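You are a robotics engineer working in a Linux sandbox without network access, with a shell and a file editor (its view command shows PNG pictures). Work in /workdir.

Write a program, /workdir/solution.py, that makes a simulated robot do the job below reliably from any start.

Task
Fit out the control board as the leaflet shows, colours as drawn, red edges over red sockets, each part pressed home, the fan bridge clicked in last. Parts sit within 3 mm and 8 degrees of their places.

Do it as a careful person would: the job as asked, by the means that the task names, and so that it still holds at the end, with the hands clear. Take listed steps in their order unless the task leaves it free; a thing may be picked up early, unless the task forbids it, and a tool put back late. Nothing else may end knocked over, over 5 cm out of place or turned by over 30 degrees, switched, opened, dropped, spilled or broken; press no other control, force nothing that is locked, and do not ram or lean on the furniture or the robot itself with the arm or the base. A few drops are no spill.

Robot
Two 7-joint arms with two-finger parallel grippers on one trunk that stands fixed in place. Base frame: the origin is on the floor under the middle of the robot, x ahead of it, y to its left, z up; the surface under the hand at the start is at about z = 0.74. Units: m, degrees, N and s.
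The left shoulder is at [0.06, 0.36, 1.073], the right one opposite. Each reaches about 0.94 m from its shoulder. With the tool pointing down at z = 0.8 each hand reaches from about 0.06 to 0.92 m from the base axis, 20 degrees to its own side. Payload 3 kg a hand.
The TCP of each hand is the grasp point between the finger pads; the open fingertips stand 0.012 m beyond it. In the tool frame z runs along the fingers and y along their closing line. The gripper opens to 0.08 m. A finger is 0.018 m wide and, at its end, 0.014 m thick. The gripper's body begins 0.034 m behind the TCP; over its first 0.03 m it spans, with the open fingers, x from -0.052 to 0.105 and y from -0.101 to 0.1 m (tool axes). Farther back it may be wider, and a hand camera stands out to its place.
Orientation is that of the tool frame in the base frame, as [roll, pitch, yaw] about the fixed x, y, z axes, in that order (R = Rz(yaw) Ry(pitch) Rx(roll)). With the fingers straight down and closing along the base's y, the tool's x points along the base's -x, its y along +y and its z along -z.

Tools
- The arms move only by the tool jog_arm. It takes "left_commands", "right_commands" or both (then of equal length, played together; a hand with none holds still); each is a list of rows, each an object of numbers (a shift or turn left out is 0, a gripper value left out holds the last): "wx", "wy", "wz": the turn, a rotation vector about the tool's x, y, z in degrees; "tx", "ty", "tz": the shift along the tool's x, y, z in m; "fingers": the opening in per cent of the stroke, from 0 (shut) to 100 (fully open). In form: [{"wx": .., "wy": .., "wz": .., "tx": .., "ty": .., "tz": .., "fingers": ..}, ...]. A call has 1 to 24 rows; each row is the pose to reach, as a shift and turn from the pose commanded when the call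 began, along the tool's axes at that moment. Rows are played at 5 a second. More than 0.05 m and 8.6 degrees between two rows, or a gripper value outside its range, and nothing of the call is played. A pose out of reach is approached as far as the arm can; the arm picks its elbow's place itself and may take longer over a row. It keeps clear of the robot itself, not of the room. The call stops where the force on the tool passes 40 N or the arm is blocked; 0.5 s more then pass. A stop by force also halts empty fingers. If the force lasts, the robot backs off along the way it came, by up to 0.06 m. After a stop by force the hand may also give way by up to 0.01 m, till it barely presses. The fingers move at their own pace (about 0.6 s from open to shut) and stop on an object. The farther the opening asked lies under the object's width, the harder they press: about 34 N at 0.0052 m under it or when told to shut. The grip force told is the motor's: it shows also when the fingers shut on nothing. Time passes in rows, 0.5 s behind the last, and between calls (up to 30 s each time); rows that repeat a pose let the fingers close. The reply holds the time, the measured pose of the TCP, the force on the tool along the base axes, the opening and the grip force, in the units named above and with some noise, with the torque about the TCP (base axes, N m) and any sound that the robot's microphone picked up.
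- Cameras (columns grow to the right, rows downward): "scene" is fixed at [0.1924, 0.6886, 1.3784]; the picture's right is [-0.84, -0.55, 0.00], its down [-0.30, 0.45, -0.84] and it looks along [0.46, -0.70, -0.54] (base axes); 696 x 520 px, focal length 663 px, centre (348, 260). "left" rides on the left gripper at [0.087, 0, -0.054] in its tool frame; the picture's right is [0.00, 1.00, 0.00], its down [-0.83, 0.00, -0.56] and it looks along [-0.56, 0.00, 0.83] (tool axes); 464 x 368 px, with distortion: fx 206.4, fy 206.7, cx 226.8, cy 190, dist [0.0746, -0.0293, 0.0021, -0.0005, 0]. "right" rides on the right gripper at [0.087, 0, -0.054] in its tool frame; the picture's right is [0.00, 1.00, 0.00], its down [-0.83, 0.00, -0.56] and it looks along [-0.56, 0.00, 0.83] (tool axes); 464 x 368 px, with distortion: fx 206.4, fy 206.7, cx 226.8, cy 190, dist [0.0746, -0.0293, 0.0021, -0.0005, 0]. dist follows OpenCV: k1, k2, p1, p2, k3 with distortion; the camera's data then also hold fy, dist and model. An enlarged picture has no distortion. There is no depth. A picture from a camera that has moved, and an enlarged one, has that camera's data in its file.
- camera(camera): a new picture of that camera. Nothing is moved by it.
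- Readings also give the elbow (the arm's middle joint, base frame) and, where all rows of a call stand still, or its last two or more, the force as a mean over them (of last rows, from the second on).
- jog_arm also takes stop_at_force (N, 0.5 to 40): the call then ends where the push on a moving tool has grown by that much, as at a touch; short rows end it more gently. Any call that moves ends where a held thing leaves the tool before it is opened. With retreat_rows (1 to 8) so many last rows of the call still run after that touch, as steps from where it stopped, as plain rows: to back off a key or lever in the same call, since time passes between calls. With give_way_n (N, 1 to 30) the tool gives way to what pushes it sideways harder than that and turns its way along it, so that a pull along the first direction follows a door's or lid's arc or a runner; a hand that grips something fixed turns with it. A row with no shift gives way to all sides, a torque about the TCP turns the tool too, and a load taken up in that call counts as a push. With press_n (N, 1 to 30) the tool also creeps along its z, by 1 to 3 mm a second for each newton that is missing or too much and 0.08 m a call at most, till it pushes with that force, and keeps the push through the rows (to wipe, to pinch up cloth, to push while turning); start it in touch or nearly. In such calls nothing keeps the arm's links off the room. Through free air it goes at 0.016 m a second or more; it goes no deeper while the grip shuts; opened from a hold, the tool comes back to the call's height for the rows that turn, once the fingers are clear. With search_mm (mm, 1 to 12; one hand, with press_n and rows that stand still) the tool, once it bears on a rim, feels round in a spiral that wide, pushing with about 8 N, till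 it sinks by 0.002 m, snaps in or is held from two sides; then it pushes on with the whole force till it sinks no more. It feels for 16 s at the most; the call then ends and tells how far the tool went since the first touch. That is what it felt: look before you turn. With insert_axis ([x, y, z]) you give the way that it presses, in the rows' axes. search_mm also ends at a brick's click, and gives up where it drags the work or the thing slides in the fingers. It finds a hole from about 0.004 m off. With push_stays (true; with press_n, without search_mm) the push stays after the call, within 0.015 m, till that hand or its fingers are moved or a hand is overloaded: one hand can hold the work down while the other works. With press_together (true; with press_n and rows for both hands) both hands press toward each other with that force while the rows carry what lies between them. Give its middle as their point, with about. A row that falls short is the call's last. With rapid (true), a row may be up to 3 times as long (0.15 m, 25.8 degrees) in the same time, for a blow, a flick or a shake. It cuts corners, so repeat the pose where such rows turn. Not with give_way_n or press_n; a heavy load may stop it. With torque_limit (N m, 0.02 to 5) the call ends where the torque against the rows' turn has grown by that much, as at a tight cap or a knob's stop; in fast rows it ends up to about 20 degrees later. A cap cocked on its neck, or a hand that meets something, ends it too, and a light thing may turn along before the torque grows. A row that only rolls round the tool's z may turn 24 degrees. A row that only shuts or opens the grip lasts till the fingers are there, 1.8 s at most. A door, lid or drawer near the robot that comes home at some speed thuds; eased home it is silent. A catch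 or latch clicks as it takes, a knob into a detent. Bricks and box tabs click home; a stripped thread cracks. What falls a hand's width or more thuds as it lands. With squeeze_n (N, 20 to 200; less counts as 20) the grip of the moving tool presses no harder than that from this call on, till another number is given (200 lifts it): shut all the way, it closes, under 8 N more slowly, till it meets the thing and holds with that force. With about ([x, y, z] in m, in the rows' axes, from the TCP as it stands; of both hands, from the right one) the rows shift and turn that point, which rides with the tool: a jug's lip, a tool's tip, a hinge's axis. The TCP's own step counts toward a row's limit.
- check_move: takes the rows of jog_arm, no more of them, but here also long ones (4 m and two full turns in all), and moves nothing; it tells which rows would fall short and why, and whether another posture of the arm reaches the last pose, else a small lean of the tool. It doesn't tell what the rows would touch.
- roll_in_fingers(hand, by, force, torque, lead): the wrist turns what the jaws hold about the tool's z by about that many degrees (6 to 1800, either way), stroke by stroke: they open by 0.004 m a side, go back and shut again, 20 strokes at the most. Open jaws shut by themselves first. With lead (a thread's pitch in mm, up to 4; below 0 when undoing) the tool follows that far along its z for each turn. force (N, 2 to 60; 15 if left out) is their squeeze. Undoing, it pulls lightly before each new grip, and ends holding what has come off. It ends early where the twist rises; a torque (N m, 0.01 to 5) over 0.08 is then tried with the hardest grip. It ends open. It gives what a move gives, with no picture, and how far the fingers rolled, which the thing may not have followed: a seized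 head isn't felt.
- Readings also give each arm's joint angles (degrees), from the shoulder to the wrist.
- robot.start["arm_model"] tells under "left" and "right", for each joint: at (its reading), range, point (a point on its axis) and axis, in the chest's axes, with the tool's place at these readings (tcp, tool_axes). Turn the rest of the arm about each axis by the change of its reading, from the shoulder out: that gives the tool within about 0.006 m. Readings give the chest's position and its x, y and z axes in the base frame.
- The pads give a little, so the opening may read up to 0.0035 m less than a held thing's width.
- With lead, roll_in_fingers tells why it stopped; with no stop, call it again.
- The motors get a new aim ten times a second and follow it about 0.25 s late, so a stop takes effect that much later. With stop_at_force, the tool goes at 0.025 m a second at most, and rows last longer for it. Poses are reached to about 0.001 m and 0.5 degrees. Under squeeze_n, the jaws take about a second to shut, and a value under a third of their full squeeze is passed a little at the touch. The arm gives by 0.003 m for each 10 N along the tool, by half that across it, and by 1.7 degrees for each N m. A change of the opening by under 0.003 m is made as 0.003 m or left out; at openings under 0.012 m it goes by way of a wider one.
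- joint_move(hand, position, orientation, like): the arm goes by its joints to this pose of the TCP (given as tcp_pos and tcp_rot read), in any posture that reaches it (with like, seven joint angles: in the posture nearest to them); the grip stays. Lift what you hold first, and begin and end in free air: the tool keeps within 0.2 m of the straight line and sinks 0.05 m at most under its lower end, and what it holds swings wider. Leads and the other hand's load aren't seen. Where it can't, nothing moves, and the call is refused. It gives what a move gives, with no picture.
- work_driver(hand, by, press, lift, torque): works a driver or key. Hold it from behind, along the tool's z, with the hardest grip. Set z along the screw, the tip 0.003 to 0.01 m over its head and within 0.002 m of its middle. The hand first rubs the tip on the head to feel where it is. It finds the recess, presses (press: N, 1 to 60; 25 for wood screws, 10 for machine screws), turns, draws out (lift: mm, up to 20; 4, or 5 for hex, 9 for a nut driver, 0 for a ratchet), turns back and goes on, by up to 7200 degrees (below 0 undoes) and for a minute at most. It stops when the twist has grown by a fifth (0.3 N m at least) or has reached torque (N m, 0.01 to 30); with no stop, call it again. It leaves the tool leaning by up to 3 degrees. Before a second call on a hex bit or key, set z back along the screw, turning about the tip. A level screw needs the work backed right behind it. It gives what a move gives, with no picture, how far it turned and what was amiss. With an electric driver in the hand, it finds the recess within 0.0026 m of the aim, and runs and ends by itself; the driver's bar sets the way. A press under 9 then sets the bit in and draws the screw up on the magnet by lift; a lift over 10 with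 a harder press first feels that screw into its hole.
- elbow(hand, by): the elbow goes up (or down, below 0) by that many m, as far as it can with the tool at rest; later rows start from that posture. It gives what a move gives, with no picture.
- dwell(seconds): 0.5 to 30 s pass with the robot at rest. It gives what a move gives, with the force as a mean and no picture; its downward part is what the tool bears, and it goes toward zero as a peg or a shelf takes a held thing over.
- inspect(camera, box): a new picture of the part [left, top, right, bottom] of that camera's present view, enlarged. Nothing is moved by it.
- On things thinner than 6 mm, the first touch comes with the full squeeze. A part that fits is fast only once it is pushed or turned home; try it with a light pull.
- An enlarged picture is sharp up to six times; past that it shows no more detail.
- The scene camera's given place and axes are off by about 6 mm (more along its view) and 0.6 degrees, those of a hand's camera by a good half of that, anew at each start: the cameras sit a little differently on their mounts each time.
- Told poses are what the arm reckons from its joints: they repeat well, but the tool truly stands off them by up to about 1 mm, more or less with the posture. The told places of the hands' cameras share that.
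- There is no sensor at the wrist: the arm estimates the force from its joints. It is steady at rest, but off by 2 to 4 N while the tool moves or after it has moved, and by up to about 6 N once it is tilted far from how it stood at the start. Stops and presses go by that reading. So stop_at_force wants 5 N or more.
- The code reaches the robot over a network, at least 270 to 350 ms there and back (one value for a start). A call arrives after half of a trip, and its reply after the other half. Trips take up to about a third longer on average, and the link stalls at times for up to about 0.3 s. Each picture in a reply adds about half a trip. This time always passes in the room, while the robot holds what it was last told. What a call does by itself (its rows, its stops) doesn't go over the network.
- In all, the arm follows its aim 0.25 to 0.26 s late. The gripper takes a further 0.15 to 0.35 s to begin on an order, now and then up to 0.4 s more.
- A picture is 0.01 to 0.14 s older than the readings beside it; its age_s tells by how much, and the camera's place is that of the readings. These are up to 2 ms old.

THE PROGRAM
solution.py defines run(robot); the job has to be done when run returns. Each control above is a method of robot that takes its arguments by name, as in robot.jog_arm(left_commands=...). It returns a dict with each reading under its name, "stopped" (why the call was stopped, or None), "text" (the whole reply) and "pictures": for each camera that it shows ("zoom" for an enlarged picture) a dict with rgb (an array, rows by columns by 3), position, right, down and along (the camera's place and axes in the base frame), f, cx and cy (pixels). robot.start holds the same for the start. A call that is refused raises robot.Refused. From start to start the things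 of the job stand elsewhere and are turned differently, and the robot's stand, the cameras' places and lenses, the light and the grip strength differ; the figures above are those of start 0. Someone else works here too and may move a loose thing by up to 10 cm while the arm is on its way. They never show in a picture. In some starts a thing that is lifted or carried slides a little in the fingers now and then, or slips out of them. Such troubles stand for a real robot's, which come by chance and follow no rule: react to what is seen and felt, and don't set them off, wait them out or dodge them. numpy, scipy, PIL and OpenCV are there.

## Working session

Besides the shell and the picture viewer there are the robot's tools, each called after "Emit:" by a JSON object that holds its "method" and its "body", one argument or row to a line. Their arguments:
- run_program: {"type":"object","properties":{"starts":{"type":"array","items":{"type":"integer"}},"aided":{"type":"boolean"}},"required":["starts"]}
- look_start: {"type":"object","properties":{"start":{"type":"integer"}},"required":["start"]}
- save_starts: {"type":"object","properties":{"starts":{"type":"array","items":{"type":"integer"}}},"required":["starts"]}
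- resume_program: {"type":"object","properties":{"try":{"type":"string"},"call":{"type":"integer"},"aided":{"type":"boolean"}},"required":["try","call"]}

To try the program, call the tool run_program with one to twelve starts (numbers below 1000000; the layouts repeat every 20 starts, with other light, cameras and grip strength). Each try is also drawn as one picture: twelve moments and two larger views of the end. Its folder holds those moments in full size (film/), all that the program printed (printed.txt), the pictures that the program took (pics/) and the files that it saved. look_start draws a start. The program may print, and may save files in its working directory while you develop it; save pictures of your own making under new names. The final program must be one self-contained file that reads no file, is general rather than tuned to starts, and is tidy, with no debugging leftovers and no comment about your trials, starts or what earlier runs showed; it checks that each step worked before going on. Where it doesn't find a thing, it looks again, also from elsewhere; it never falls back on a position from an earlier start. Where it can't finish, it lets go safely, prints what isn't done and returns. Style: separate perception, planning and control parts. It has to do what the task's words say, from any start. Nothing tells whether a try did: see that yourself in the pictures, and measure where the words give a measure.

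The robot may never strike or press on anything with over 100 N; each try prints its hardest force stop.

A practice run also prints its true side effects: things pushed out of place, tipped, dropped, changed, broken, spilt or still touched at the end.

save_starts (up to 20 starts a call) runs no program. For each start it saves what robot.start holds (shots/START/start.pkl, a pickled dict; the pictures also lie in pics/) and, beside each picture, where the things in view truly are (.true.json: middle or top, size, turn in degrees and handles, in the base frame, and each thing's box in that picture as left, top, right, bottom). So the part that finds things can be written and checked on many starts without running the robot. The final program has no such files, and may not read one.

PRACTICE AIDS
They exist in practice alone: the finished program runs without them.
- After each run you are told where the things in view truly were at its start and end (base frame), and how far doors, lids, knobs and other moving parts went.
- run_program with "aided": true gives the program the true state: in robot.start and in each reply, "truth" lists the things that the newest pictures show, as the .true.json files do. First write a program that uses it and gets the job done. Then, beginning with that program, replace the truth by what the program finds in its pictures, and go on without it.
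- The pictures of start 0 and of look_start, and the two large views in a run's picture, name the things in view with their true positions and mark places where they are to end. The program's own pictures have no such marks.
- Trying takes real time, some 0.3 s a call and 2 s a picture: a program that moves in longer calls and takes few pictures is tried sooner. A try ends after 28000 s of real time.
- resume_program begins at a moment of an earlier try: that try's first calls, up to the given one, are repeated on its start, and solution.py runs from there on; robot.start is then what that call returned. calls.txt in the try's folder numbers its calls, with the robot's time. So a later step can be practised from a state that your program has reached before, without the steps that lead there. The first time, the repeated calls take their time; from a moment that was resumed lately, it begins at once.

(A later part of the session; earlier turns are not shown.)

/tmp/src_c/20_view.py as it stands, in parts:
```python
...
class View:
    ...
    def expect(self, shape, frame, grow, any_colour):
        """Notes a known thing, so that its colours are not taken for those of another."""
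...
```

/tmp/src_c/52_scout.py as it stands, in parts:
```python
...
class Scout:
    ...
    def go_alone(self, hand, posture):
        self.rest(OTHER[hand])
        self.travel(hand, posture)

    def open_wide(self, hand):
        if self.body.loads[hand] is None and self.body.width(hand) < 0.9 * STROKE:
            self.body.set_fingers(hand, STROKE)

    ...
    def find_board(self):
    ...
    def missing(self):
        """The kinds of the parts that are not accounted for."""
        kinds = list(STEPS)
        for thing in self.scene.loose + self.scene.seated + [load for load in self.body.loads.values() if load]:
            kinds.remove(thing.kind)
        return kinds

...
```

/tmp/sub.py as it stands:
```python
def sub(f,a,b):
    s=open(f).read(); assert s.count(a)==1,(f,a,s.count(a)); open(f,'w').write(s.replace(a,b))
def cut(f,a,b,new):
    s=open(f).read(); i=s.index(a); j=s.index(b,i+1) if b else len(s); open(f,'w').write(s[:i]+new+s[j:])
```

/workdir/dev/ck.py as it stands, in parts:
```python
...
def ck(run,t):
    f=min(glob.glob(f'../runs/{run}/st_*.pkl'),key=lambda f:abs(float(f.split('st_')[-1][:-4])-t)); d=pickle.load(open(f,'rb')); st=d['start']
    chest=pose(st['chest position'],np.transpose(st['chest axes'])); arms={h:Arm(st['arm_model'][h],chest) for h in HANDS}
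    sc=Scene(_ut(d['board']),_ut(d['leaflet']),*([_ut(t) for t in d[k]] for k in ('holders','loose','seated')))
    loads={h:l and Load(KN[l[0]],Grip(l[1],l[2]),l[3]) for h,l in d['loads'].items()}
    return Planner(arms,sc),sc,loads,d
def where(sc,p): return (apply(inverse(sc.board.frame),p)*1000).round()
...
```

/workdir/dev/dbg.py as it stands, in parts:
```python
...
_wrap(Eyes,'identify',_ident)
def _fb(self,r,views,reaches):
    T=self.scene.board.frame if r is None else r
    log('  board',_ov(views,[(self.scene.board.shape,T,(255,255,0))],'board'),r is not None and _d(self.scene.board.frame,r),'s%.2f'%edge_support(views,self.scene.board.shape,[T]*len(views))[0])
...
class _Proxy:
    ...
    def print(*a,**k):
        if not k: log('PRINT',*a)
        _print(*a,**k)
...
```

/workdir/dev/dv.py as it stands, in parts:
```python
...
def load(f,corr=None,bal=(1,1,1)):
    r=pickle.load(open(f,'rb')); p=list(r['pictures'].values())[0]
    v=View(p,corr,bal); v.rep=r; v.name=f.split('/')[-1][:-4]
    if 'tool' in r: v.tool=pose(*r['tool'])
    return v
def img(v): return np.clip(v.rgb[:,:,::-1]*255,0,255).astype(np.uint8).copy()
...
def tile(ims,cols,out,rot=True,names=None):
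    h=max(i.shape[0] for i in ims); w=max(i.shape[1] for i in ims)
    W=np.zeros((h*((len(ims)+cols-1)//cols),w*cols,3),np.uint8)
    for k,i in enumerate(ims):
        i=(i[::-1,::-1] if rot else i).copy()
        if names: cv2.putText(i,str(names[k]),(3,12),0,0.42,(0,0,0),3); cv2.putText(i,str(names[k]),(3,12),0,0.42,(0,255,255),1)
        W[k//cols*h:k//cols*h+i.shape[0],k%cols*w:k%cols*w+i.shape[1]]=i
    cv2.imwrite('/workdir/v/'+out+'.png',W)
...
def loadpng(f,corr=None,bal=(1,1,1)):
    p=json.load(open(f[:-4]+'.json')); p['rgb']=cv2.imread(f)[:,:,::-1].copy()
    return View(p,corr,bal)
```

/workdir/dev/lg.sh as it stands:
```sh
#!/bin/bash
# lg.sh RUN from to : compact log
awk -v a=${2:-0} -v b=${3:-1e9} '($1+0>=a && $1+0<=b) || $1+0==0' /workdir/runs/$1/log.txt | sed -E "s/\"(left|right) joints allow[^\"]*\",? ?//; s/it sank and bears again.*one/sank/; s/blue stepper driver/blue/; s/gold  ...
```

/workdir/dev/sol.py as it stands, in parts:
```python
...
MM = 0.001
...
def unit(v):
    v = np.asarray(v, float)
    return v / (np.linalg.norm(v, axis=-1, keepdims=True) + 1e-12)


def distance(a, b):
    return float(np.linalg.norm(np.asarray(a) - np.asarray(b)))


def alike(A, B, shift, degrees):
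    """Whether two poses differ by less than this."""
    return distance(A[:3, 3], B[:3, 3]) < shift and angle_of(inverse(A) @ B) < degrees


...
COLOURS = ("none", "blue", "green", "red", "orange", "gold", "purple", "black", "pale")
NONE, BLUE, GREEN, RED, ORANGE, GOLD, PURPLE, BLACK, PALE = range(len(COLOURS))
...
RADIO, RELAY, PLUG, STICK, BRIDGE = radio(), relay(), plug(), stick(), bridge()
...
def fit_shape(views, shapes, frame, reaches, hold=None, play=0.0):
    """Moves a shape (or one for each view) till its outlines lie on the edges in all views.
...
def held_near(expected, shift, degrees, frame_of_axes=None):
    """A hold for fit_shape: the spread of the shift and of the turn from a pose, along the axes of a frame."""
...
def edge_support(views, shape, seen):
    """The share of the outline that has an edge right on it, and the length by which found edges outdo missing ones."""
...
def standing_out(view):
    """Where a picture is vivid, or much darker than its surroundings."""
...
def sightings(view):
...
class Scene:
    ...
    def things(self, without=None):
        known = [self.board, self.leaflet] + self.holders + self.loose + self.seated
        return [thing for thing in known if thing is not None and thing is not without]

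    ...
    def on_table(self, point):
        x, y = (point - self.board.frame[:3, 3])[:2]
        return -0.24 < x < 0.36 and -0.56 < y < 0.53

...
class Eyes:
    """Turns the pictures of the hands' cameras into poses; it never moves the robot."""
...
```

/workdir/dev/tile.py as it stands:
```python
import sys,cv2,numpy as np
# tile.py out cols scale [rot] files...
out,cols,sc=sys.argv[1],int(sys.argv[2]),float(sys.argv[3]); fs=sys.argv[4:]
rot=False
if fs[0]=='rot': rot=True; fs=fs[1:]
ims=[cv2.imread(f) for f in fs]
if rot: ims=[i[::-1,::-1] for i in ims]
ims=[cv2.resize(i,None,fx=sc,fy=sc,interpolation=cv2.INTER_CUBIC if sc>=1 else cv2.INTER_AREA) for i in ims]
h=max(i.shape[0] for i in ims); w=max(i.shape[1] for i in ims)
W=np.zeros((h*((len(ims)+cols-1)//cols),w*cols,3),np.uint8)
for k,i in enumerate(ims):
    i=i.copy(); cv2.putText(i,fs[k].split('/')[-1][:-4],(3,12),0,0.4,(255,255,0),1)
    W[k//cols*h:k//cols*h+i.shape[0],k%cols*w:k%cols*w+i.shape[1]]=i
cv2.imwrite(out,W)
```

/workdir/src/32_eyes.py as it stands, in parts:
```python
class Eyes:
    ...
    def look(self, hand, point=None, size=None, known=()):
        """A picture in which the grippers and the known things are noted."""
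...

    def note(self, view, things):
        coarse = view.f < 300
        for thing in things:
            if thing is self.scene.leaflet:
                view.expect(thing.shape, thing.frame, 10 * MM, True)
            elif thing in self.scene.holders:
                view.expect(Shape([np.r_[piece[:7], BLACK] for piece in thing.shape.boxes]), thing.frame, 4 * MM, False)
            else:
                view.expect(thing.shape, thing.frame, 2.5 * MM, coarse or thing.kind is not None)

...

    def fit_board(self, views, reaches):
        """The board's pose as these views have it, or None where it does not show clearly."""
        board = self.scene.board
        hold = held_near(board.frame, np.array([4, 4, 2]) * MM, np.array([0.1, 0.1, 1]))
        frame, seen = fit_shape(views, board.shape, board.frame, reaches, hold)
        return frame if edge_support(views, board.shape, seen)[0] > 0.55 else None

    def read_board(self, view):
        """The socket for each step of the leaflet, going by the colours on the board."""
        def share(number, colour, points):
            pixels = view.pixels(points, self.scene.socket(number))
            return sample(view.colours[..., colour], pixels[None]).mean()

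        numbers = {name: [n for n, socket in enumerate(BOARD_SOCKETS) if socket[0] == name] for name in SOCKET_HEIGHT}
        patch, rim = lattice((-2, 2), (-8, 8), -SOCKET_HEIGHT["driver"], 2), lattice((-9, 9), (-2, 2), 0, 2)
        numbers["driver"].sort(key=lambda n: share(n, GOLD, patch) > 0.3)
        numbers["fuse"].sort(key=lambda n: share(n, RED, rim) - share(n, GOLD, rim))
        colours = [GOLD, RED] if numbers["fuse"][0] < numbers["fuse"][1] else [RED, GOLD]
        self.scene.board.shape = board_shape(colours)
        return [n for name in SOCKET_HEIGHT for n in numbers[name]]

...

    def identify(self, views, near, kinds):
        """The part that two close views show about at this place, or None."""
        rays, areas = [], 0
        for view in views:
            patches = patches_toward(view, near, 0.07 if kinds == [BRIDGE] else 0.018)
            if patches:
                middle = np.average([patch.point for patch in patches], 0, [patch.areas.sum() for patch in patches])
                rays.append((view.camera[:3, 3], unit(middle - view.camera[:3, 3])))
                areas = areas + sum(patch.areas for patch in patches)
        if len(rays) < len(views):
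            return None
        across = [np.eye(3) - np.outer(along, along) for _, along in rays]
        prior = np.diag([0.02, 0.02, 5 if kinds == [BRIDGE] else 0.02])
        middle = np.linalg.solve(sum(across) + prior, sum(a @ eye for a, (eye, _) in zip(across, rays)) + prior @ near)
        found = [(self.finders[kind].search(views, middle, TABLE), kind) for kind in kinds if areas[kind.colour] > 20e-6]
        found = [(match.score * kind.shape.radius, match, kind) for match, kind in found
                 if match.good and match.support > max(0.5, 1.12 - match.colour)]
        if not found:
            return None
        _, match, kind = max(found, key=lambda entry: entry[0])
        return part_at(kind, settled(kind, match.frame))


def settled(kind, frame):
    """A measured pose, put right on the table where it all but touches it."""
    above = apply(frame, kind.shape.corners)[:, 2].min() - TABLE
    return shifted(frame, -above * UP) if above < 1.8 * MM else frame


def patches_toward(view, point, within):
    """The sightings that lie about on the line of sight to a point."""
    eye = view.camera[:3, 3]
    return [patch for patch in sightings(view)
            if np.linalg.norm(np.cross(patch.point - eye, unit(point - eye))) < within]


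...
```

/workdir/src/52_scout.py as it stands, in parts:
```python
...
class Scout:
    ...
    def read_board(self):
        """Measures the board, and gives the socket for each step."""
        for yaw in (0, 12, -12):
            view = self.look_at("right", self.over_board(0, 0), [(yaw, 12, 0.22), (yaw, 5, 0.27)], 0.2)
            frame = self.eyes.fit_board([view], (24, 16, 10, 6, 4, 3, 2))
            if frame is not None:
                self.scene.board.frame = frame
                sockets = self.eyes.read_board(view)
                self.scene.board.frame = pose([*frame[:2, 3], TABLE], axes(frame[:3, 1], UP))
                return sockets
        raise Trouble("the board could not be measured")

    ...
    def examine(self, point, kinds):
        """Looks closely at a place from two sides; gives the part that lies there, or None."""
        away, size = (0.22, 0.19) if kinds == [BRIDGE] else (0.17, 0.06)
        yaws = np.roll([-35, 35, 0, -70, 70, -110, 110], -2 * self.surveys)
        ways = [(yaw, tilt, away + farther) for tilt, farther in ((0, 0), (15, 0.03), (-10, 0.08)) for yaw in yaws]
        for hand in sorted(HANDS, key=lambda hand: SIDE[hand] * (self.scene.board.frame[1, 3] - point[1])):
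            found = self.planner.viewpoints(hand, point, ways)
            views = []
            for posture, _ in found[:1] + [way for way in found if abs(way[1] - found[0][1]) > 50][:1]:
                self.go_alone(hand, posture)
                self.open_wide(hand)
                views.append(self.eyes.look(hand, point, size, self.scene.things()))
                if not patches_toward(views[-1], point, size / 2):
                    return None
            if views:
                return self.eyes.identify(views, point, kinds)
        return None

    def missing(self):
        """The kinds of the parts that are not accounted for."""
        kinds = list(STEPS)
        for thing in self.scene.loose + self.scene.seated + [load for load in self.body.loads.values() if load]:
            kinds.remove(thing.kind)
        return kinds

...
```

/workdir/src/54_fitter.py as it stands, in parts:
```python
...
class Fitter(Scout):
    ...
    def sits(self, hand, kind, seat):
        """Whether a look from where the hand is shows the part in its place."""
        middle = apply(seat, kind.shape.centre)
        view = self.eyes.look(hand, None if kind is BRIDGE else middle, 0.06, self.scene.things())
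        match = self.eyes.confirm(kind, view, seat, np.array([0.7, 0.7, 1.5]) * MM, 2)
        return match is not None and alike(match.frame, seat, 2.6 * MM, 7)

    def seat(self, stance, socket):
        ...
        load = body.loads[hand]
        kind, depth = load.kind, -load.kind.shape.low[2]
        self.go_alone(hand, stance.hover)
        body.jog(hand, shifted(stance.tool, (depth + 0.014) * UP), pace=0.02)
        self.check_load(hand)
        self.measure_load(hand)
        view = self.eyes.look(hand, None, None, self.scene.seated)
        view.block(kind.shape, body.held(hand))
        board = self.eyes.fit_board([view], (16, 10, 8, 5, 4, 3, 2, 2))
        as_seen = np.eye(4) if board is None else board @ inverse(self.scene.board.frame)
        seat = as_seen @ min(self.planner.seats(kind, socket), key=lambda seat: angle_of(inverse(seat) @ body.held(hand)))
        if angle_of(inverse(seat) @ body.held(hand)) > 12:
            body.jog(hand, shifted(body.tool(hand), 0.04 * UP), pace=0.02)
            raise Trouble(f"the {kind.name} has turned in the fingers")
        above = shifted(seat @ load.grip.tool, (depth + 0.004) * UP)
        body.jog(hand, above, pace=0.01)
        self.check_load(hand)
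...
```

```bash
cd /workdir; dev/lg.sh 020_start22 60 330 120 | grep -v "None None"; dev/lg.sh 020_start22 1105 1300 150; echo; dev/lg.sh 020_start28 960 1440 150
```

```text
  92.7   identify o002_id fan bridge [301. 127.  23.] T err [-1.   1.1  0.1] tilt 0/1
 107.2   identify o004_id blue [325. -69.  12.] T err [-0.5  1.3 -1. ] tilt 106/106
 129.5   identify o006_id red fuse [281. -59.  16.] T err [-0.7  1.8 -0.3] tilt 0/0
 137.4   identify o007_id yellow fuse [209. -84.  16.] T err [-0.7  1.9  0.4] tilt 0/0
 148.4   identify o008_id blue [ 11. 127.   9.] T err [-1.1  1.1 -0.1] tilt 106/106
 168.2   identify o009_id relay [ -15. -163.    8.] T err [-1.5  0.3  0.1] tilt 90/90
 180.9   identify o010_id blue [-189.  103.    9.] T err [-0.8  0.4 -0.1] tilt 106/106
 194.8   identify o011_id gold [-223. -161.    9.] T err [-0.7  1.1 -0.1] tilt 106/106
 205.3   identify o012_id terminal plug [-307.  130.    7.] T err [-1.2  1.   0.3] tilt 90/90
 213.6   identify o013_id terminal plug [-328.   82.    7.] T err [-1.3  0.9  0.3] tilt 90/90
 228.2   identify o015_id radio module [-122.  -29.   13.] T err [0.8 3.1 0.1] tilt 24/24
1107.2   press CLICK 25 ['search_mm'] [-0.9 -0.1 -0. ] [ 0.4 -0.3  0.4] 0.0038
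1110.6   conf OK o109 s0.89 c0.93 [ 0.5 -0.   0.3] [-0.5  0.3  0.1] T err [-1.1  1.3  0.5] tilt 1/1
1110.6 PRINT Trouble: no firmware stick is within reach.
1110.6 SURVEY 1
1145.6   identify o110_id firmware stick [ 301. -133.   26.] T err [-1.2  1.  -0. ] tilt 0/0
1145.6 surveyed; missing [] holders 2 leaflet [-28. 173.   0.]
1145.6 PICK firmware stick right w17.0 lean0 own0 m1.27 at [ 0.   0.  23.1] close [-1.  0.  0.]
1152.5   conf OK o111 s0.92 c0.96 [-0.3  0.1  0.6] [-0.1  0.1  0.8] T err [-1.   1.1  0.6] tilt 0/0
1157.4   closed right 0.0164 39.3 [-0.5, 0.8, 0.7]
1160.0   hand OK o112 s0.91 c0.83 [-0.2  0.1  0.6] [0.5 0.3 0. ] T err [-1.2  1.3  0.4] tilt 0/1
1160.0 SEAT right 10
1166.2   hand OK o113 s0.89 c0.85 [-0.  -0.3  0.2] [ 0.2 -0.   0.4] T err [-1.3  1.6  1. ] tilt 1/0
1166.2   board o114_board [0.2 0.  0.4] [-0.  -0.  -0.1] s0.84
1177.6   press CLICK 25 ['search_mm'] [ 0.1 -0.4  0.6] [1.1 0.9 0.6] 0.0164
1181.0   conf OK o115 s0.77 c0.95 [-0.4 -0.4  0.5] [0.6 0.7 0.5] T err [-1.9  1.8  0.5] tilt 1/1
1181.0 PICK fan bridge right w41.9 lean1 own0 m1.26 at [ 0.   0.  30.5] close [0. 1. 0.]
1190.0   conf OK o116 s0.89 c0.96 [-0.1 -0.1  0.2] [0.  0.3 0.1] T err [-0.9  1.   0.3] tilt 0/1
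1195.5   closed right 0.0409 39.0 [-1.4, -0.8, 0.0]
1198.1   hand OK o117 s0.81 c0.96 [-0.1 -0.4  0.1] [-0.2 -0.6 -0.1] T err [-1.   2.   0.3] tilt 0/1
1198.1 SEAT right 11
1205.4   hand OK o118 s0.79 c0.96 [-0.4 -0.   0.2] [-0.2  0.2 -0.1] T err [-1.   1.1  0.1] tilt 0/0
1205.4   board o119_board [-0.2  0.5 -0.1] [ 0. -0. -0.] s0.75
1220.1   press CLICK 25 ['search_mm'] [-0.4  0.  -1.3] [-0.1 -0.1 -0.3] 0.0409
1223.4   conf OK o120 s0.83 c0.92 [-0.9  0.1 -0.6] [-0.3  1.   0. ] T err [-1.   1.3  1. ] tilt 0/1
1227.8 PRINT All parts are fitted.
1227.8 END real 1255

 964.5   hand OK o087 s0.76 c0.54 [-0.2  0.1 -0.2] [ 0.4 -0.  -0. ] T err [3.  0.1 0.5] tilt 1/0
 964.5   board o088_board [-1.6  0.6  0.5] [-0.  -0.1 -0.3] s0.67
 975.1   press CLICK 25 ['search_mm'] [-1.  -0.2  0.6] [-0.2  0.3 -0.1] 0.0036
 978.5   conf OK o089 s0.89 c0.93 [ 1.  -0.2  0.3] [-0.9  0.6 -0. ] T err [ 3.  -0.1  0.9] tilt 0/1
 978.5 PICK firmware stick right w17.0 lean0 own0 m1.21 at [ 0.   0.  21.6] close [-1.  0.  0.]
 984.3   conf OK o090 s0.83 c0.98 [-0.2  0.5  0. ] [ 0.2  0.  -0.2] T err [ 2.7 -0.6  1. ] tilt 0/0
 989.6   closed right 0.0165 36.2 [1.9, -1.1, 2.0]
 992.3    play right {} ['stopped in row 2 (right hand): the held thing left the tool'] [0.9, -1.2, -0.5]
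 992.3    jog short right [0.3 0.2 0.1] [-0.  0. -0.]
 992.3   SLIP at [ 262. -156.   78.]
 992.3 PRINT Trouble: the firmware stick slipped out of the fingers.
 992.3 SURVEY 2
1030.5   identify o091_id None None None
1040.9   identify o092_id None None None
1051.3   identify o093_id None None None
1069.6   identify o094_id None None None
1084.8   identify o095_id None None None
1091.6   identify o096_id None None None
1101.1   identify o097_id None None None
1110.3   identify o098_id None None None
1129.2   identify o099_id None None None
1144.5   identify o100_id None None None
1171.2   identify o101_id None None None
1171.2 surveyed; missing ['firmware stick'] holders 2 leaflet [ 22. 123.   0.]
1171.2 PRINT Trouble: no firmware stick is within reach.
1171.2 SURVEY 3
1206.2   identify o102_id None None None
1237.3   identify o103_id None None None
1247.9   identify o104_id None None None
1254.4   identify o105_id None None None
1273.8   identify o106_id None None None
1284.2   identify o107_id None None None
1297.1   identify o108_id None None None
1297.1 surveyed; missing ['firmware stick'] holders 2 leaflet [ 19. 126.   0.]
1297.1 PRINT Trouble: no firmware stick is within reach.
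1297.1 SURVEY 4
1335.8   identify o109_id None None None
1346.2   identify o110_id None None None
1361.9   identify o111_id None None None
1370.5   identify o112_id None None None
1377.4 surveyed; missing ['firmware stick'] holders 2 leaflet [ 22. 125.   0.]
1377.4 PRINT Trouble: no firmware stick is within reach.
1377.4 SURVEY 5
1412.7   identify o113_id None None None
1424.9   identify o114_id firmware stick [ 263. -155.   27.] T err [ 2.6 -0.9  1.1] tilt 0/0
1424.9 surveyed; missing [] holders 2 leaflet [ 22. 126.   0.]
1424.9 PICK firmware stick right w17.0 lean0 own0 m1.21 at [ 0.   0.  18.6] close [1. 0. 0.]
1432.5   conf OK o115 s0.91 c0.98 [-0.3 -0.6 -0.1] [-0.2  0.1  0.1] T err [ 3.2 -1.1  1. ] tilt 0/0
1437.4   closed right 0.0165 36.3 [0.1, 1.3, 0.9]
1440.0   hand OK o116 s0.70 c0.84 [-1.   0.3 -0.1] [-0.1  0.2 -0.2] T err [ 2.8 -1.   0.2] tilt 0/1
1440.0 SEAT right 10
```

```bash
cd /workdir/runs/020_start28; python3 ../../dev/tile.py /workdir/v/a.png 3 0.36 o091_id.jpg o092_id.jpg o093_id.jpg o094_id.jpg o095_id.jpg o096_id.jpg o097_id.jpg o102_id.jpg o103_id.jpg o109_id.jpg o110_id.jpg o113_id.jpg o114_id.jpg ../020_start22/o003_id.jpg ../020_start22/o005_id.jpg
```

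```text
(no output)
```

View /workdir/v/a.png

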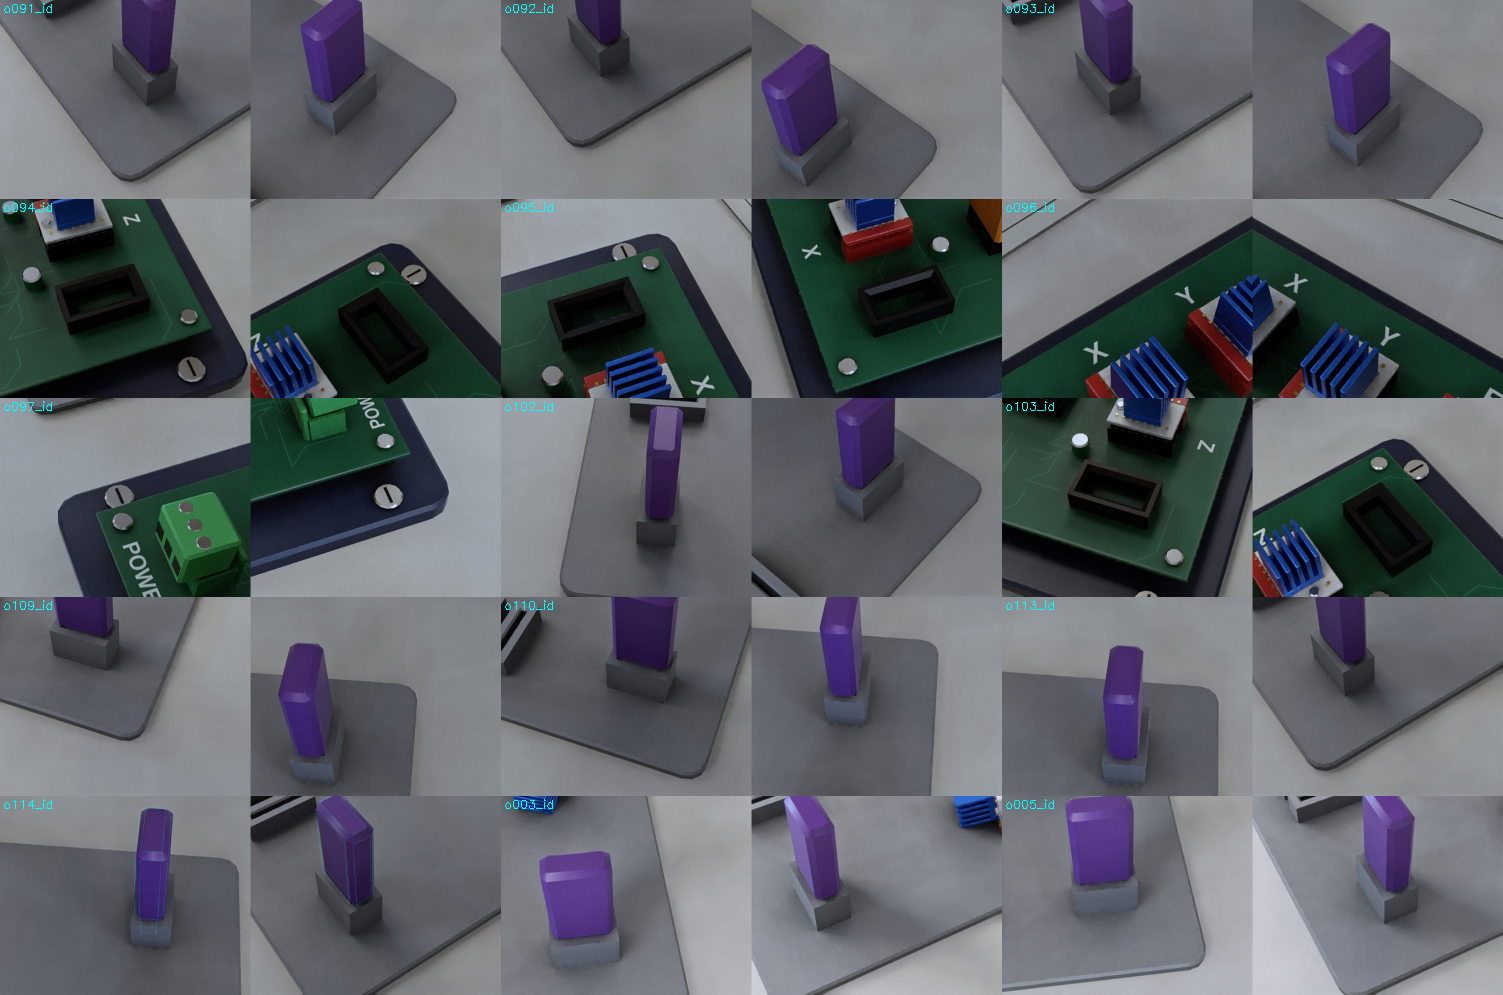

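```bash
cd /workdir/dev; cat t12.py; cat t28.py; cat t21.py; cat t8.py | head -40; cat xr.py
```

```text
from dv import *
from multiprocessing import Pool
cal0=pickle.load(open('calib0.pkl','rb')); P=pickle.load(open('parts.pkl','rb')); KN={k.name:k for k in STEPS}
def yaw(T): return np.degrees(np.arctan2(T[1,0],T[0,0]))
def world(s):
    st=pickle.load(open(f'../shots/{s}/start.pkl','rb')); chest=pose(st['chest position'],np.transpose(st['chest axes']))
    arms={h:Arm(st['arm_model'][h],chest) for h in HANDS}
    T=list(pickle.load(open(f'../data/{s}/truth.pkl','rb')).values()); tr=[t for t in T if t['name']=='leaflet'][0]
    B=cal0[s,'right'][1]; sc=Scene(Thing(board_shape((RED,GOLD)),pose([*B[:2,3],TABLE],turn('z',yaw(B)))),Thing(LEAFLET,pose([*tr['centre'][:2],0.74],turn('z',tr['yaw']))@pose([0,-0.0975,0])@LEAFLET_LEAN))
    for h in HANDS:
        t=[t for t in T if t['name']=='parts holder' and (t['size'][2]<0.015)==(h=='left')][0]
        sc.holders.append(Thing(holder_shape(h),pose([*t['centre'][:2],TABLE],turn('z',t['yaw']))))
    for r in P:
        if r[0]==s:
            k=KN[r[2]]; F=r[8]; low=apply(F,k.shape.corners)[:,2].min()-TABLE
            if low<0.003: F=shifted(F,[0,0,-low])
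            sc.loose.append(part_at(k,F))
    return arms,sc
SOCK=[0,1,3,2,4,5,6,7,9,8,10,11]
def desc(p,part):
    g=p.grip; return f'{p.stance.hand[0]} w{g.width*1000:.0f} lean{lean_of(p.stance.tool):.0f} own{lean_of(g.tool):.0f} m{g.merit:.2f} st{p.stance.strain:.1f}'
def one(s):
    arms,sc=world(s); pl=Planner(arms,sc); out=[]
    for k,n in zip(STEPS,SOCK):
        part=[p for p in sc.loose if p.kind is k][0]; t0=time.time(); o=f'{s:2d} {k.name[:12]:12s} tilt{angle_between(part.frame[:3,2],UP):4.0f} '
        p=pl.direct_pick(part,n)
        if p: o+='DIRECT '+desc(p,part)
        else:
            p=pl.passing_pick(part,n)
            if p:
                sc.loose.remove(part); m=pl.handover(p.stance.hand,k,p.grip,n); sc.loose.append(part)
                o+='PASS '+desc(p,part)+f' | top w{m.top.width*1000:.0f} ax{np.abs(m.top.tool[:3,1]).argmax()} tip{(m.top.tool[2,3]-FINGERTIP)*1000:.1f} m{m.top.merit:.2f} z{m.giver.tool[2,3]:.2f} st{m.giver.strain:.1f},{m.taker.strain:.1f}'
            else:
                o+='NONE at %s'%(apply(inverse(sc.board.frame),part.middle).round(3).tolist()); p=pl.any_pick(part)
                if p:
                    o+=' ANY '+desc(p,part)+' close %s'%p.grip.tool[:3,1]; sc.loose.remove(part); st=pl.putting_down(p.stance.hand,Load(k,p.grip,0),part.middle,n); sc.loose.append(part)
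                    if st:
                        part.frame=st.tool@inverse(p.grip.tool); q=pl.pick(part,n); o+=' -> %s tilt %.0f then %.2f'%(apply(inverse(sc.board.frame),part.middle),angle_between(part.frame[:3,2],UP),q.merit if q else -9)
        out.append(o+' t%.1f'%(time.time()-t0)); sc.loose.remove(part); sc.seated.append(part_at(k,sc.socket(n)))
    return out
if __name__=='__main__':
    for oo in Pool(2).map(one,eval(sys.argv[1])): print('\n'.join(oo))
from t12 import *
for s,at,n in ((1,(-0.225,-0.062),0),(11,(-0.047,0.099),5)):
    arms,sc=world(s); pl=Planner(arms,sc); part=min(sc.loose,key=lambda p:distance(apply(inverse(sc.board.frame),p.middle)[:2],at))
    print(s,'low',apply(part.frame,part.shape.corners)[:,2].min()-TABLE,[(t.kind.name[:5],(apply(inverse(part.frame),t.middle)*1000).round()) for t in sc.loose if 0<distance(t.middle,part.middle)<0.08])
    around=seen_from(part.frame,sc.obstacles(part))
    for name,(tools,widths,merits) in (('sq',square_grips(part.kind)),('rough',rough_grips(part))):
        ok=np.isfinite(from_above(part.frame@tools)); tools,widths,merits=tools[ok],widths[ok],merits[ok]
        g=finger_clearance(around,tools,opening_for(widths),TIP_SKIN); print(name,len(tools),'tip gaps best',np.sort(g)[-3:]*1000,(g>0.0012).sum())
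        for i in np.argsort(-g)[:3]: print('   w%.1f'%(widths[i]*1000),tools[i,:3,1],tools[i,:3,3]*1000,'lean',lean_of(part.frame@tools[i]),[round(float(gripper_clearance([t],tools[i:i+1],opening_for(widths[i]))[0]*1000),1) for t in around if gripper_clearance([t],tools[i:i+1],opening_for(widths[i]))[0]<0.004])
        G=clear_grips((tools,widths,merits),lambda t:0*t[:,0,0],around); print('  clear',len(G),len(pl.picks(part,G)))
from ck import *
E=Eyes(None,None)
for f in sys.argv[1:]:
    vs,near,kinds=pickle.load(open('../runs/'+f+'_id.pkl','rb')); V=[unview(v) for v in vs]
    for F in E.finders.values():
        def rf(*a,F=F,**k):
            m=Finder.refine(F,*a,**k); print('   s%.2f c%.2f sc%.3f tilt %.0f low %.0f'%(m.support,m.colour,m.score,angle_between(m.frame[:3,2],UP),(apply(m.frame,F.shape.corners)[:,2].min()-TABLE)*1000),end=';'); return m
        F.refine=rf
    t=time.time(); r=E.identify(V,near,[KN[k] for k in kinds]); print('\n',f,kinds,r and angle_between(r.frame[:3,2],UP),time.time()-t)
from dv import *
from multiprocessing import Pool
cal=pickle.load(open('calib1.pkl','rb')); cal0=pickle.load(open('calib0.pkl','rb'))
KK={'stepper driver':[BLUE_DRIVER,GOLD_DRIVER],'terminal plug':[PLUG],'relay':[RELAY],'blade fuse':[RED_FUSE,YELLOW_FUSE],'firmware stick':[STICK],'radio module':[RADIO],'fan bridge':[BRIDGE]}
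FF={k:Finder(k.shape) for ks in KK.values() for k in ks}
BS=board_shape((RED,GOLD))
def balance(v):
    p=v.rgb.reshape(-1,3); s=1-p.min(1)/(p.max(1)+1e-3); p=p[(s<0.3)&(p.max(1)>0.3)]; m=np.median(p,0); return m.mean()/m
def one(s):
    cv2.setNumThreads(1); out=[]
    bal={h:balance(load(f'../data/{s}/{h}_side0.pkl')) for h in HANDS}
    for f in sorted(glob.glob(f'../data/{s}/p??_0.pkl')):
        r=pickle.load(open(f,'rb')); t=r['thing']; h=r['hand']
        vs=[load(g,cal[s,h],bal[h]) for g in (f,f.replace('_0.pkl','_1.pkl'))]
        for v in vs: v.expect(BS,cal0[s,h][1],1.5*MM,False); v.block(fingers(0.08),v.told@inverse(MOUNT))
        ks=KK[t['name']]; k=max(ks,key=lambda k:sum((v.colours[120:250,170:290,k.colour]*(1-v.expected[120:250,170:290,k.colour])).sum() for v in vs)*(3 if k.colour==BLUE else 1))
        t0=time.time(); m=FF[k].search(vs,np.array(t['centre'])+np.random.uniform(-4,4,3)*MM)
        e=(apply(m.frame,k.shape.centre)-t['centre'])*1000; tilt=angle_between(m.frame[:3,2],UP)
        out.append((s,f[-9:-6],k.name,t['tilt'],tilt,e,m.support,m.colour,m.frame,time.time()-t0,[overlay(v,[(k.shape,T)],0.6) for v,T in zip(vs,m.seen)]))
    return out
if __name__=='__main__':
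    R=[o for oo in Pool(2).map(one,range(20)) for o in oo]; pickle.dump([r[:10] for r in R],open('parts.pkl','wb'))
    for n in sorted(set(r[2] for r in R)):
        Q=[r for r in R if r[2]==n]; print(n,len(Q),'tilt err',np.percentile([abs(r[3]-r[4]) for r in Q],[50,90,100]),'pos',np.percentile([np.linalg.norm(r[5]) for r in Q],[50,90,100]),'sup',np.percentile([r[6] for r in Q],[0,10,50]),'col',np.percentile([r[7] for r in Q],[0,10,50]),'t %.1f'%np.mean([r[9] for r in Q]))
    bad=sorted(R,key=lambda r:-(abs(r[3]-r[4])/4+np.linalg.norm(r[5])/4+max(0,0.6-r[6])*6))[:12]
    tile([i for r in bad for i in r[10]],6,'a',names=[x for r in bad for x in (f'{r[0]} {r[1]} {r[3]} {r[4]:.0f}',f'{np.linalg.norm(r[5]):.1f} s{r[6]:.2f} c{r[7]:.2f}')])
def _run(robot):
    fitter,sockets=restore(robot,open('/workdir/dev/resume.txt').read().strip())
    try:
        for kind,socket in list(zip(STEPS,sockets))[len(fitter.scene.seated):][:_COUNT]: fitter.fit(kind,socket)
    except Trouble as t: print('Stopped',t)
    fitter.withdraw()
_COUNT=12
```

```bash
cd /workdir; cat /tmp/sub.py; cat > /tmp/e1.py <<'E'
import sys; sys.path.insert(0,'/tmp')
from sub import *
S='/workdir/src/'
# board: find it again in the close view, and fit from several reaches
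sub(S+'52_scout.py','''            frame = self.eyes.fit_board([view], (24, 16, 10, 6, 4, 3, 2))
''','''            self.scene.board.frame = find_board([view], self.scene.board.frame)[0]
            frame = self.eyes.fit_board(view)
''')
cut(S+'32_eyes.py','    def fit_board(','    def read_board(','''    def fit_board(self, view):
        """The board's pose as this view has it, or None where it does not show clearly."""
        board, reaches = self.scene.board, (24, 16, 10, 8, 5, 4, 3, 2, 2)
        hold = held_near(board.frame, np.array([4, 4, 2]) * MM, np.array([0.1, 0.1, 1]))
        frames = [fit_shape([view], board.shape, board.frame, reaches[first:], hold)[0] for first in (0, 2, 4, 6)]
        supports = [edge_support([view], board.shape, [frame])[0] for frame in frames]
        return frames[np.argmax(supports)] if max(supports) > 0.55 else None

''')
sub(S+'54_fitter.py','self.eyes.fit_board([view], (16, 10, 8, 5, 4, 3, 2, 2))','self.eyes.fit_board(view)')
sub(S+'54_fitter.py','alike(match.frame, seat, 2.6 * MM, 7)','alike(match.frame, seat, 4.5 * MM, 7)')
# the board's own colours
sub(S+'32_eyes.py','''            elif thing in self.scene.holders:
''','''            elif thing is self.scene.board:
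                expect_board(view, thing, coarse)
            elif thing in self.scene.holders:
''')
sub(S+'32_eyes.py','''def settled(kind, frame):''','''def expect_board(view, board, coarse):
    """Notes the board in a view; a plug that lies on it is told from it by its brighter green."""
    view.expect(board.shape, board.frame, 2.5 * MM, coarse)
    view.expected[..., BLACK] = view.expected.max(2)
    bare = (view.expected[..., NONE] == 0) & (view.expected[..., GREEN] > 0) & (view.colours[..., GREEN] > 0.5)
    if bare.any():
        green = cv2.GaussianBlur(view.rgb @ np.float32([-0.5, 1, -0.5]), (0, 0), 1)
        view.expected[bare & (green > 1.7 * np.median(green[bare])), GREEN] = 0


def settled(kind, frame):''')
sub(S+'32_eyes.py','''    def note(self, view, things):''','''    def centred(self, hand, point, size):
        """An enlarged picture of the unknown thing that lies about toward a point, and a point toward its middle."""
        for _ in range(3):
            view = self.look(hand, point, size, self.scene.things())
            eye, patches = view.camera[:3, 3], patches_toward(view, point, 0.6 * size)
            if not patches:
                return None, point
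            aims = [eye + unit(patch.point - eye) * distance(point, eye) for patch in patches]
            off = np.linalg.norm(aims - point, axis=1) / size
            best = np.argmax([patch.vivid + 0.1 * patch.areas[BLACK] for patch in patches] * np.exp(-(off / 0.3) ** 2))
            point = aims[best]
            if off[best] < 0.15:
                break
        return view, point

    def note(self, view, things):''')
cut(S+'32_eyes.py','    def identify(','        across = [','''    def identify(self, views, aims, kinds):
        """The part that two close views show, each toward its own point, or None."""
        rays, areas, near = [], 0, aims[-1]
        for view, aim in zip(views, aims):
            patches = patches_toward(view, aim, 0.07 if kinds == [BRIDGE] else 0.018)
            middle = np.average([patch.point for patch in patches], 0, [patch.areas.sum() for patch in patches])
            rays.append((view.camera[:3, 3], unit(middle - view.camera[:3, 3])))
            areas = areas + sum(patch.areas for patch in patches)
''')
cut(S+'52_scout.py','            views = []\n            for posture, _ in found[:1]','    def missing(','''            views, aims = [], []
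            for posture, _ in found[:1] + [way for way in found if abs(way[1] - found[0][1]) > 50][:1]:
                self.go_alone(hand, posture)
                self.open_wide(hand)
                view, point = self.eyes.centred(hand, point, size)
                if view is None:
                    return None
                views, aims = views + [view], aims + [point]
            if views:
                return self.eyes.identify(views, aims, kinds)
        return None

''')
D='/workdir/dev/dbg.py'
sub(D,'''def _fb(self,r,views,reaches):
''','''def _fb(self,r,view):
    views=[view]
''')
E
python3 /tmp/e1.py; dev/build.sh; grep -n "def expect" -A12 src/20_view.py
```

```text
def sub(f,a,b):
    s=open(f).read(); assert s.count(a)==1,(f,a,s.count(a)); open(f,'w').write(s.replace(a,b))
def cut(f,a,b,new):
    s=open(f).read(); i=s.index(a); j=s.index(b,i+1) if b else len(s); open(f,'w').write(s[:i]+new+s[j:])
94:    def expect(self, shape, frame, grow, any_colour):
95-        """Notes a known thing, so that its colours are not taken for those of another."""
96-        numbers = self.silhouette(shape, frame)
97-        size = 2 * int(grow * self.f / distance(apply(frame, shape.centre), self.camera[:3, 3]) + 1.5) + 1
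98-        for colour in [None] if any_colour else set(shape.colour):
99-            mask = (numbers >= 0) & ((colour is None) | (shape.colour[numbers] == colour))
100-            mask = cv2.dilate(mask.astype(np.uint8), np.ones((size, size), np.uint8)) > 0
101-            self.expected[mask, slice(None) if colour in (None, NONE) else colour] = 1
102-        self.hidden_by.append((shape, frame))
103-
104-    def block(self, shape, frame):
105-        """Notes a piece of the robot that hides what is behind it."""
106-        self.open[self.silhouette(shape, frame, 0.5 * MM) >= 0] = 0
```

```bash
cd /workdir/dev; export OMP_NUM_THREADS=1; cat > t31.py <<'E'
from ck import *
ims=[];names=[]
for run,t in (('020_start24',1e9),('020_start28',1200),('020_start25',1200),('020_start23',1200)):
    pl,sc,loads,d=ck(run,t); sc.seated=[p for p in sc.seated if p.kind is not PLUG]; sc.loose=[]
    E=Eyes(None,sc); n=0
    for f in sorted(glob.glob(f'../runs/{run}/pics/*_zoom.png'),key=lambda f:-int(f.split('/')[-1].split('_')[0])):
        j=json.load(open(f[:-4]+'.json'))
        if not 380<j['f']<620 or j['position'][2]<0.96: continue
        h='left' if j['position'][1]>sc.board.frame[1,3]+0.0 else 'right'
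        v=loadpng(f,d['corr'][h],d['bal'][h]); E.note(v,sc.things())
        P=[p for p in sightings(v) if sc.on_table(p.point)]
        print(run,f[-12:],[(where(sc,p.point)[:2].tolist(),COLOURS[p.areas.argmax()],round(p.vivid*1e6)) for p in P])
        fresh=(standing_out(v)*(1-v.expected)).max(2)>0.5; im=img(v); im[fresh]=(255,0,255); ims.append(im); names.append(run); n+=1
        if n==(3 if 'start24' in run or 'start28' in run else 1): break
tile(ims,3,'a',names=names)
E
python3 t31.py
```

```text
020_start24 853_zoom.png [([-79.0, 43.0], 'green', 60), ([87.0, 43.0], 'green', 66)]
020_start24 821_zoom.png [([85.0, 45.0], 'green', 76), ([197.0, 19.0], 'orange', 1519)]
020_start24 810_zoom.png [([-205.0, -90.0], 'black', 0)]
020_start28 757_zoom.png [([6.0, 78.0], 'green', 528), ([7.0, 84.0], 'black', 13)]
020_start28 744_zoom.png [([-141.0, -23.0], 'black', 0), ([-190.0, -89.0], 'black', 0)]
020_start28 695_zoom.png [([-108.0, 28.0], 'green', 128), ([-84.0, 16.0], 'gold', 203), ([-80.0, 40.0], 'green', 52), ([-63.0, 58.0], 'blue', 83), ([9.0, 81.0], 'green', 480), ([-30.0, 61.0], 'red', 36), ([55.0, 65.0], 'blue', 21), ([83.0, 49.0], 'green', 30), ([260.0, 25.0], 'black', 0)]
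020_start25 377_zoom.png [([-78.0, 48.0], 'green', 31), ([-5.0, 82.0], 'green', 1199), ([-63.0, 56.0], 'red', 52), ([91.0, 21.0], 'blue', 432), ([84.0, 47.0], 'green', 62), ([214.0, -92.0], 'red', 30), ([238.0, -62.0], 'black', 0)]
020_start23 042_zoom.png [([-108.0, 7.0], 'green', 245), ([-80.0, 45.0], 'green', 79), ([-32.0, 48.0], 'red', 42), ([-67.0, 48.0], 'red', 42), ([-88.0, 47.0], 'green', 36), ([81.0, 50.0], 'green', 22), ([23.0, 86.0], 'gold', 248), ([-115.0, 112.0], 'green', 368), ([-149.0, 121.0], 'black', 0), ([128.0, 126.0], 'black', 0)]
```

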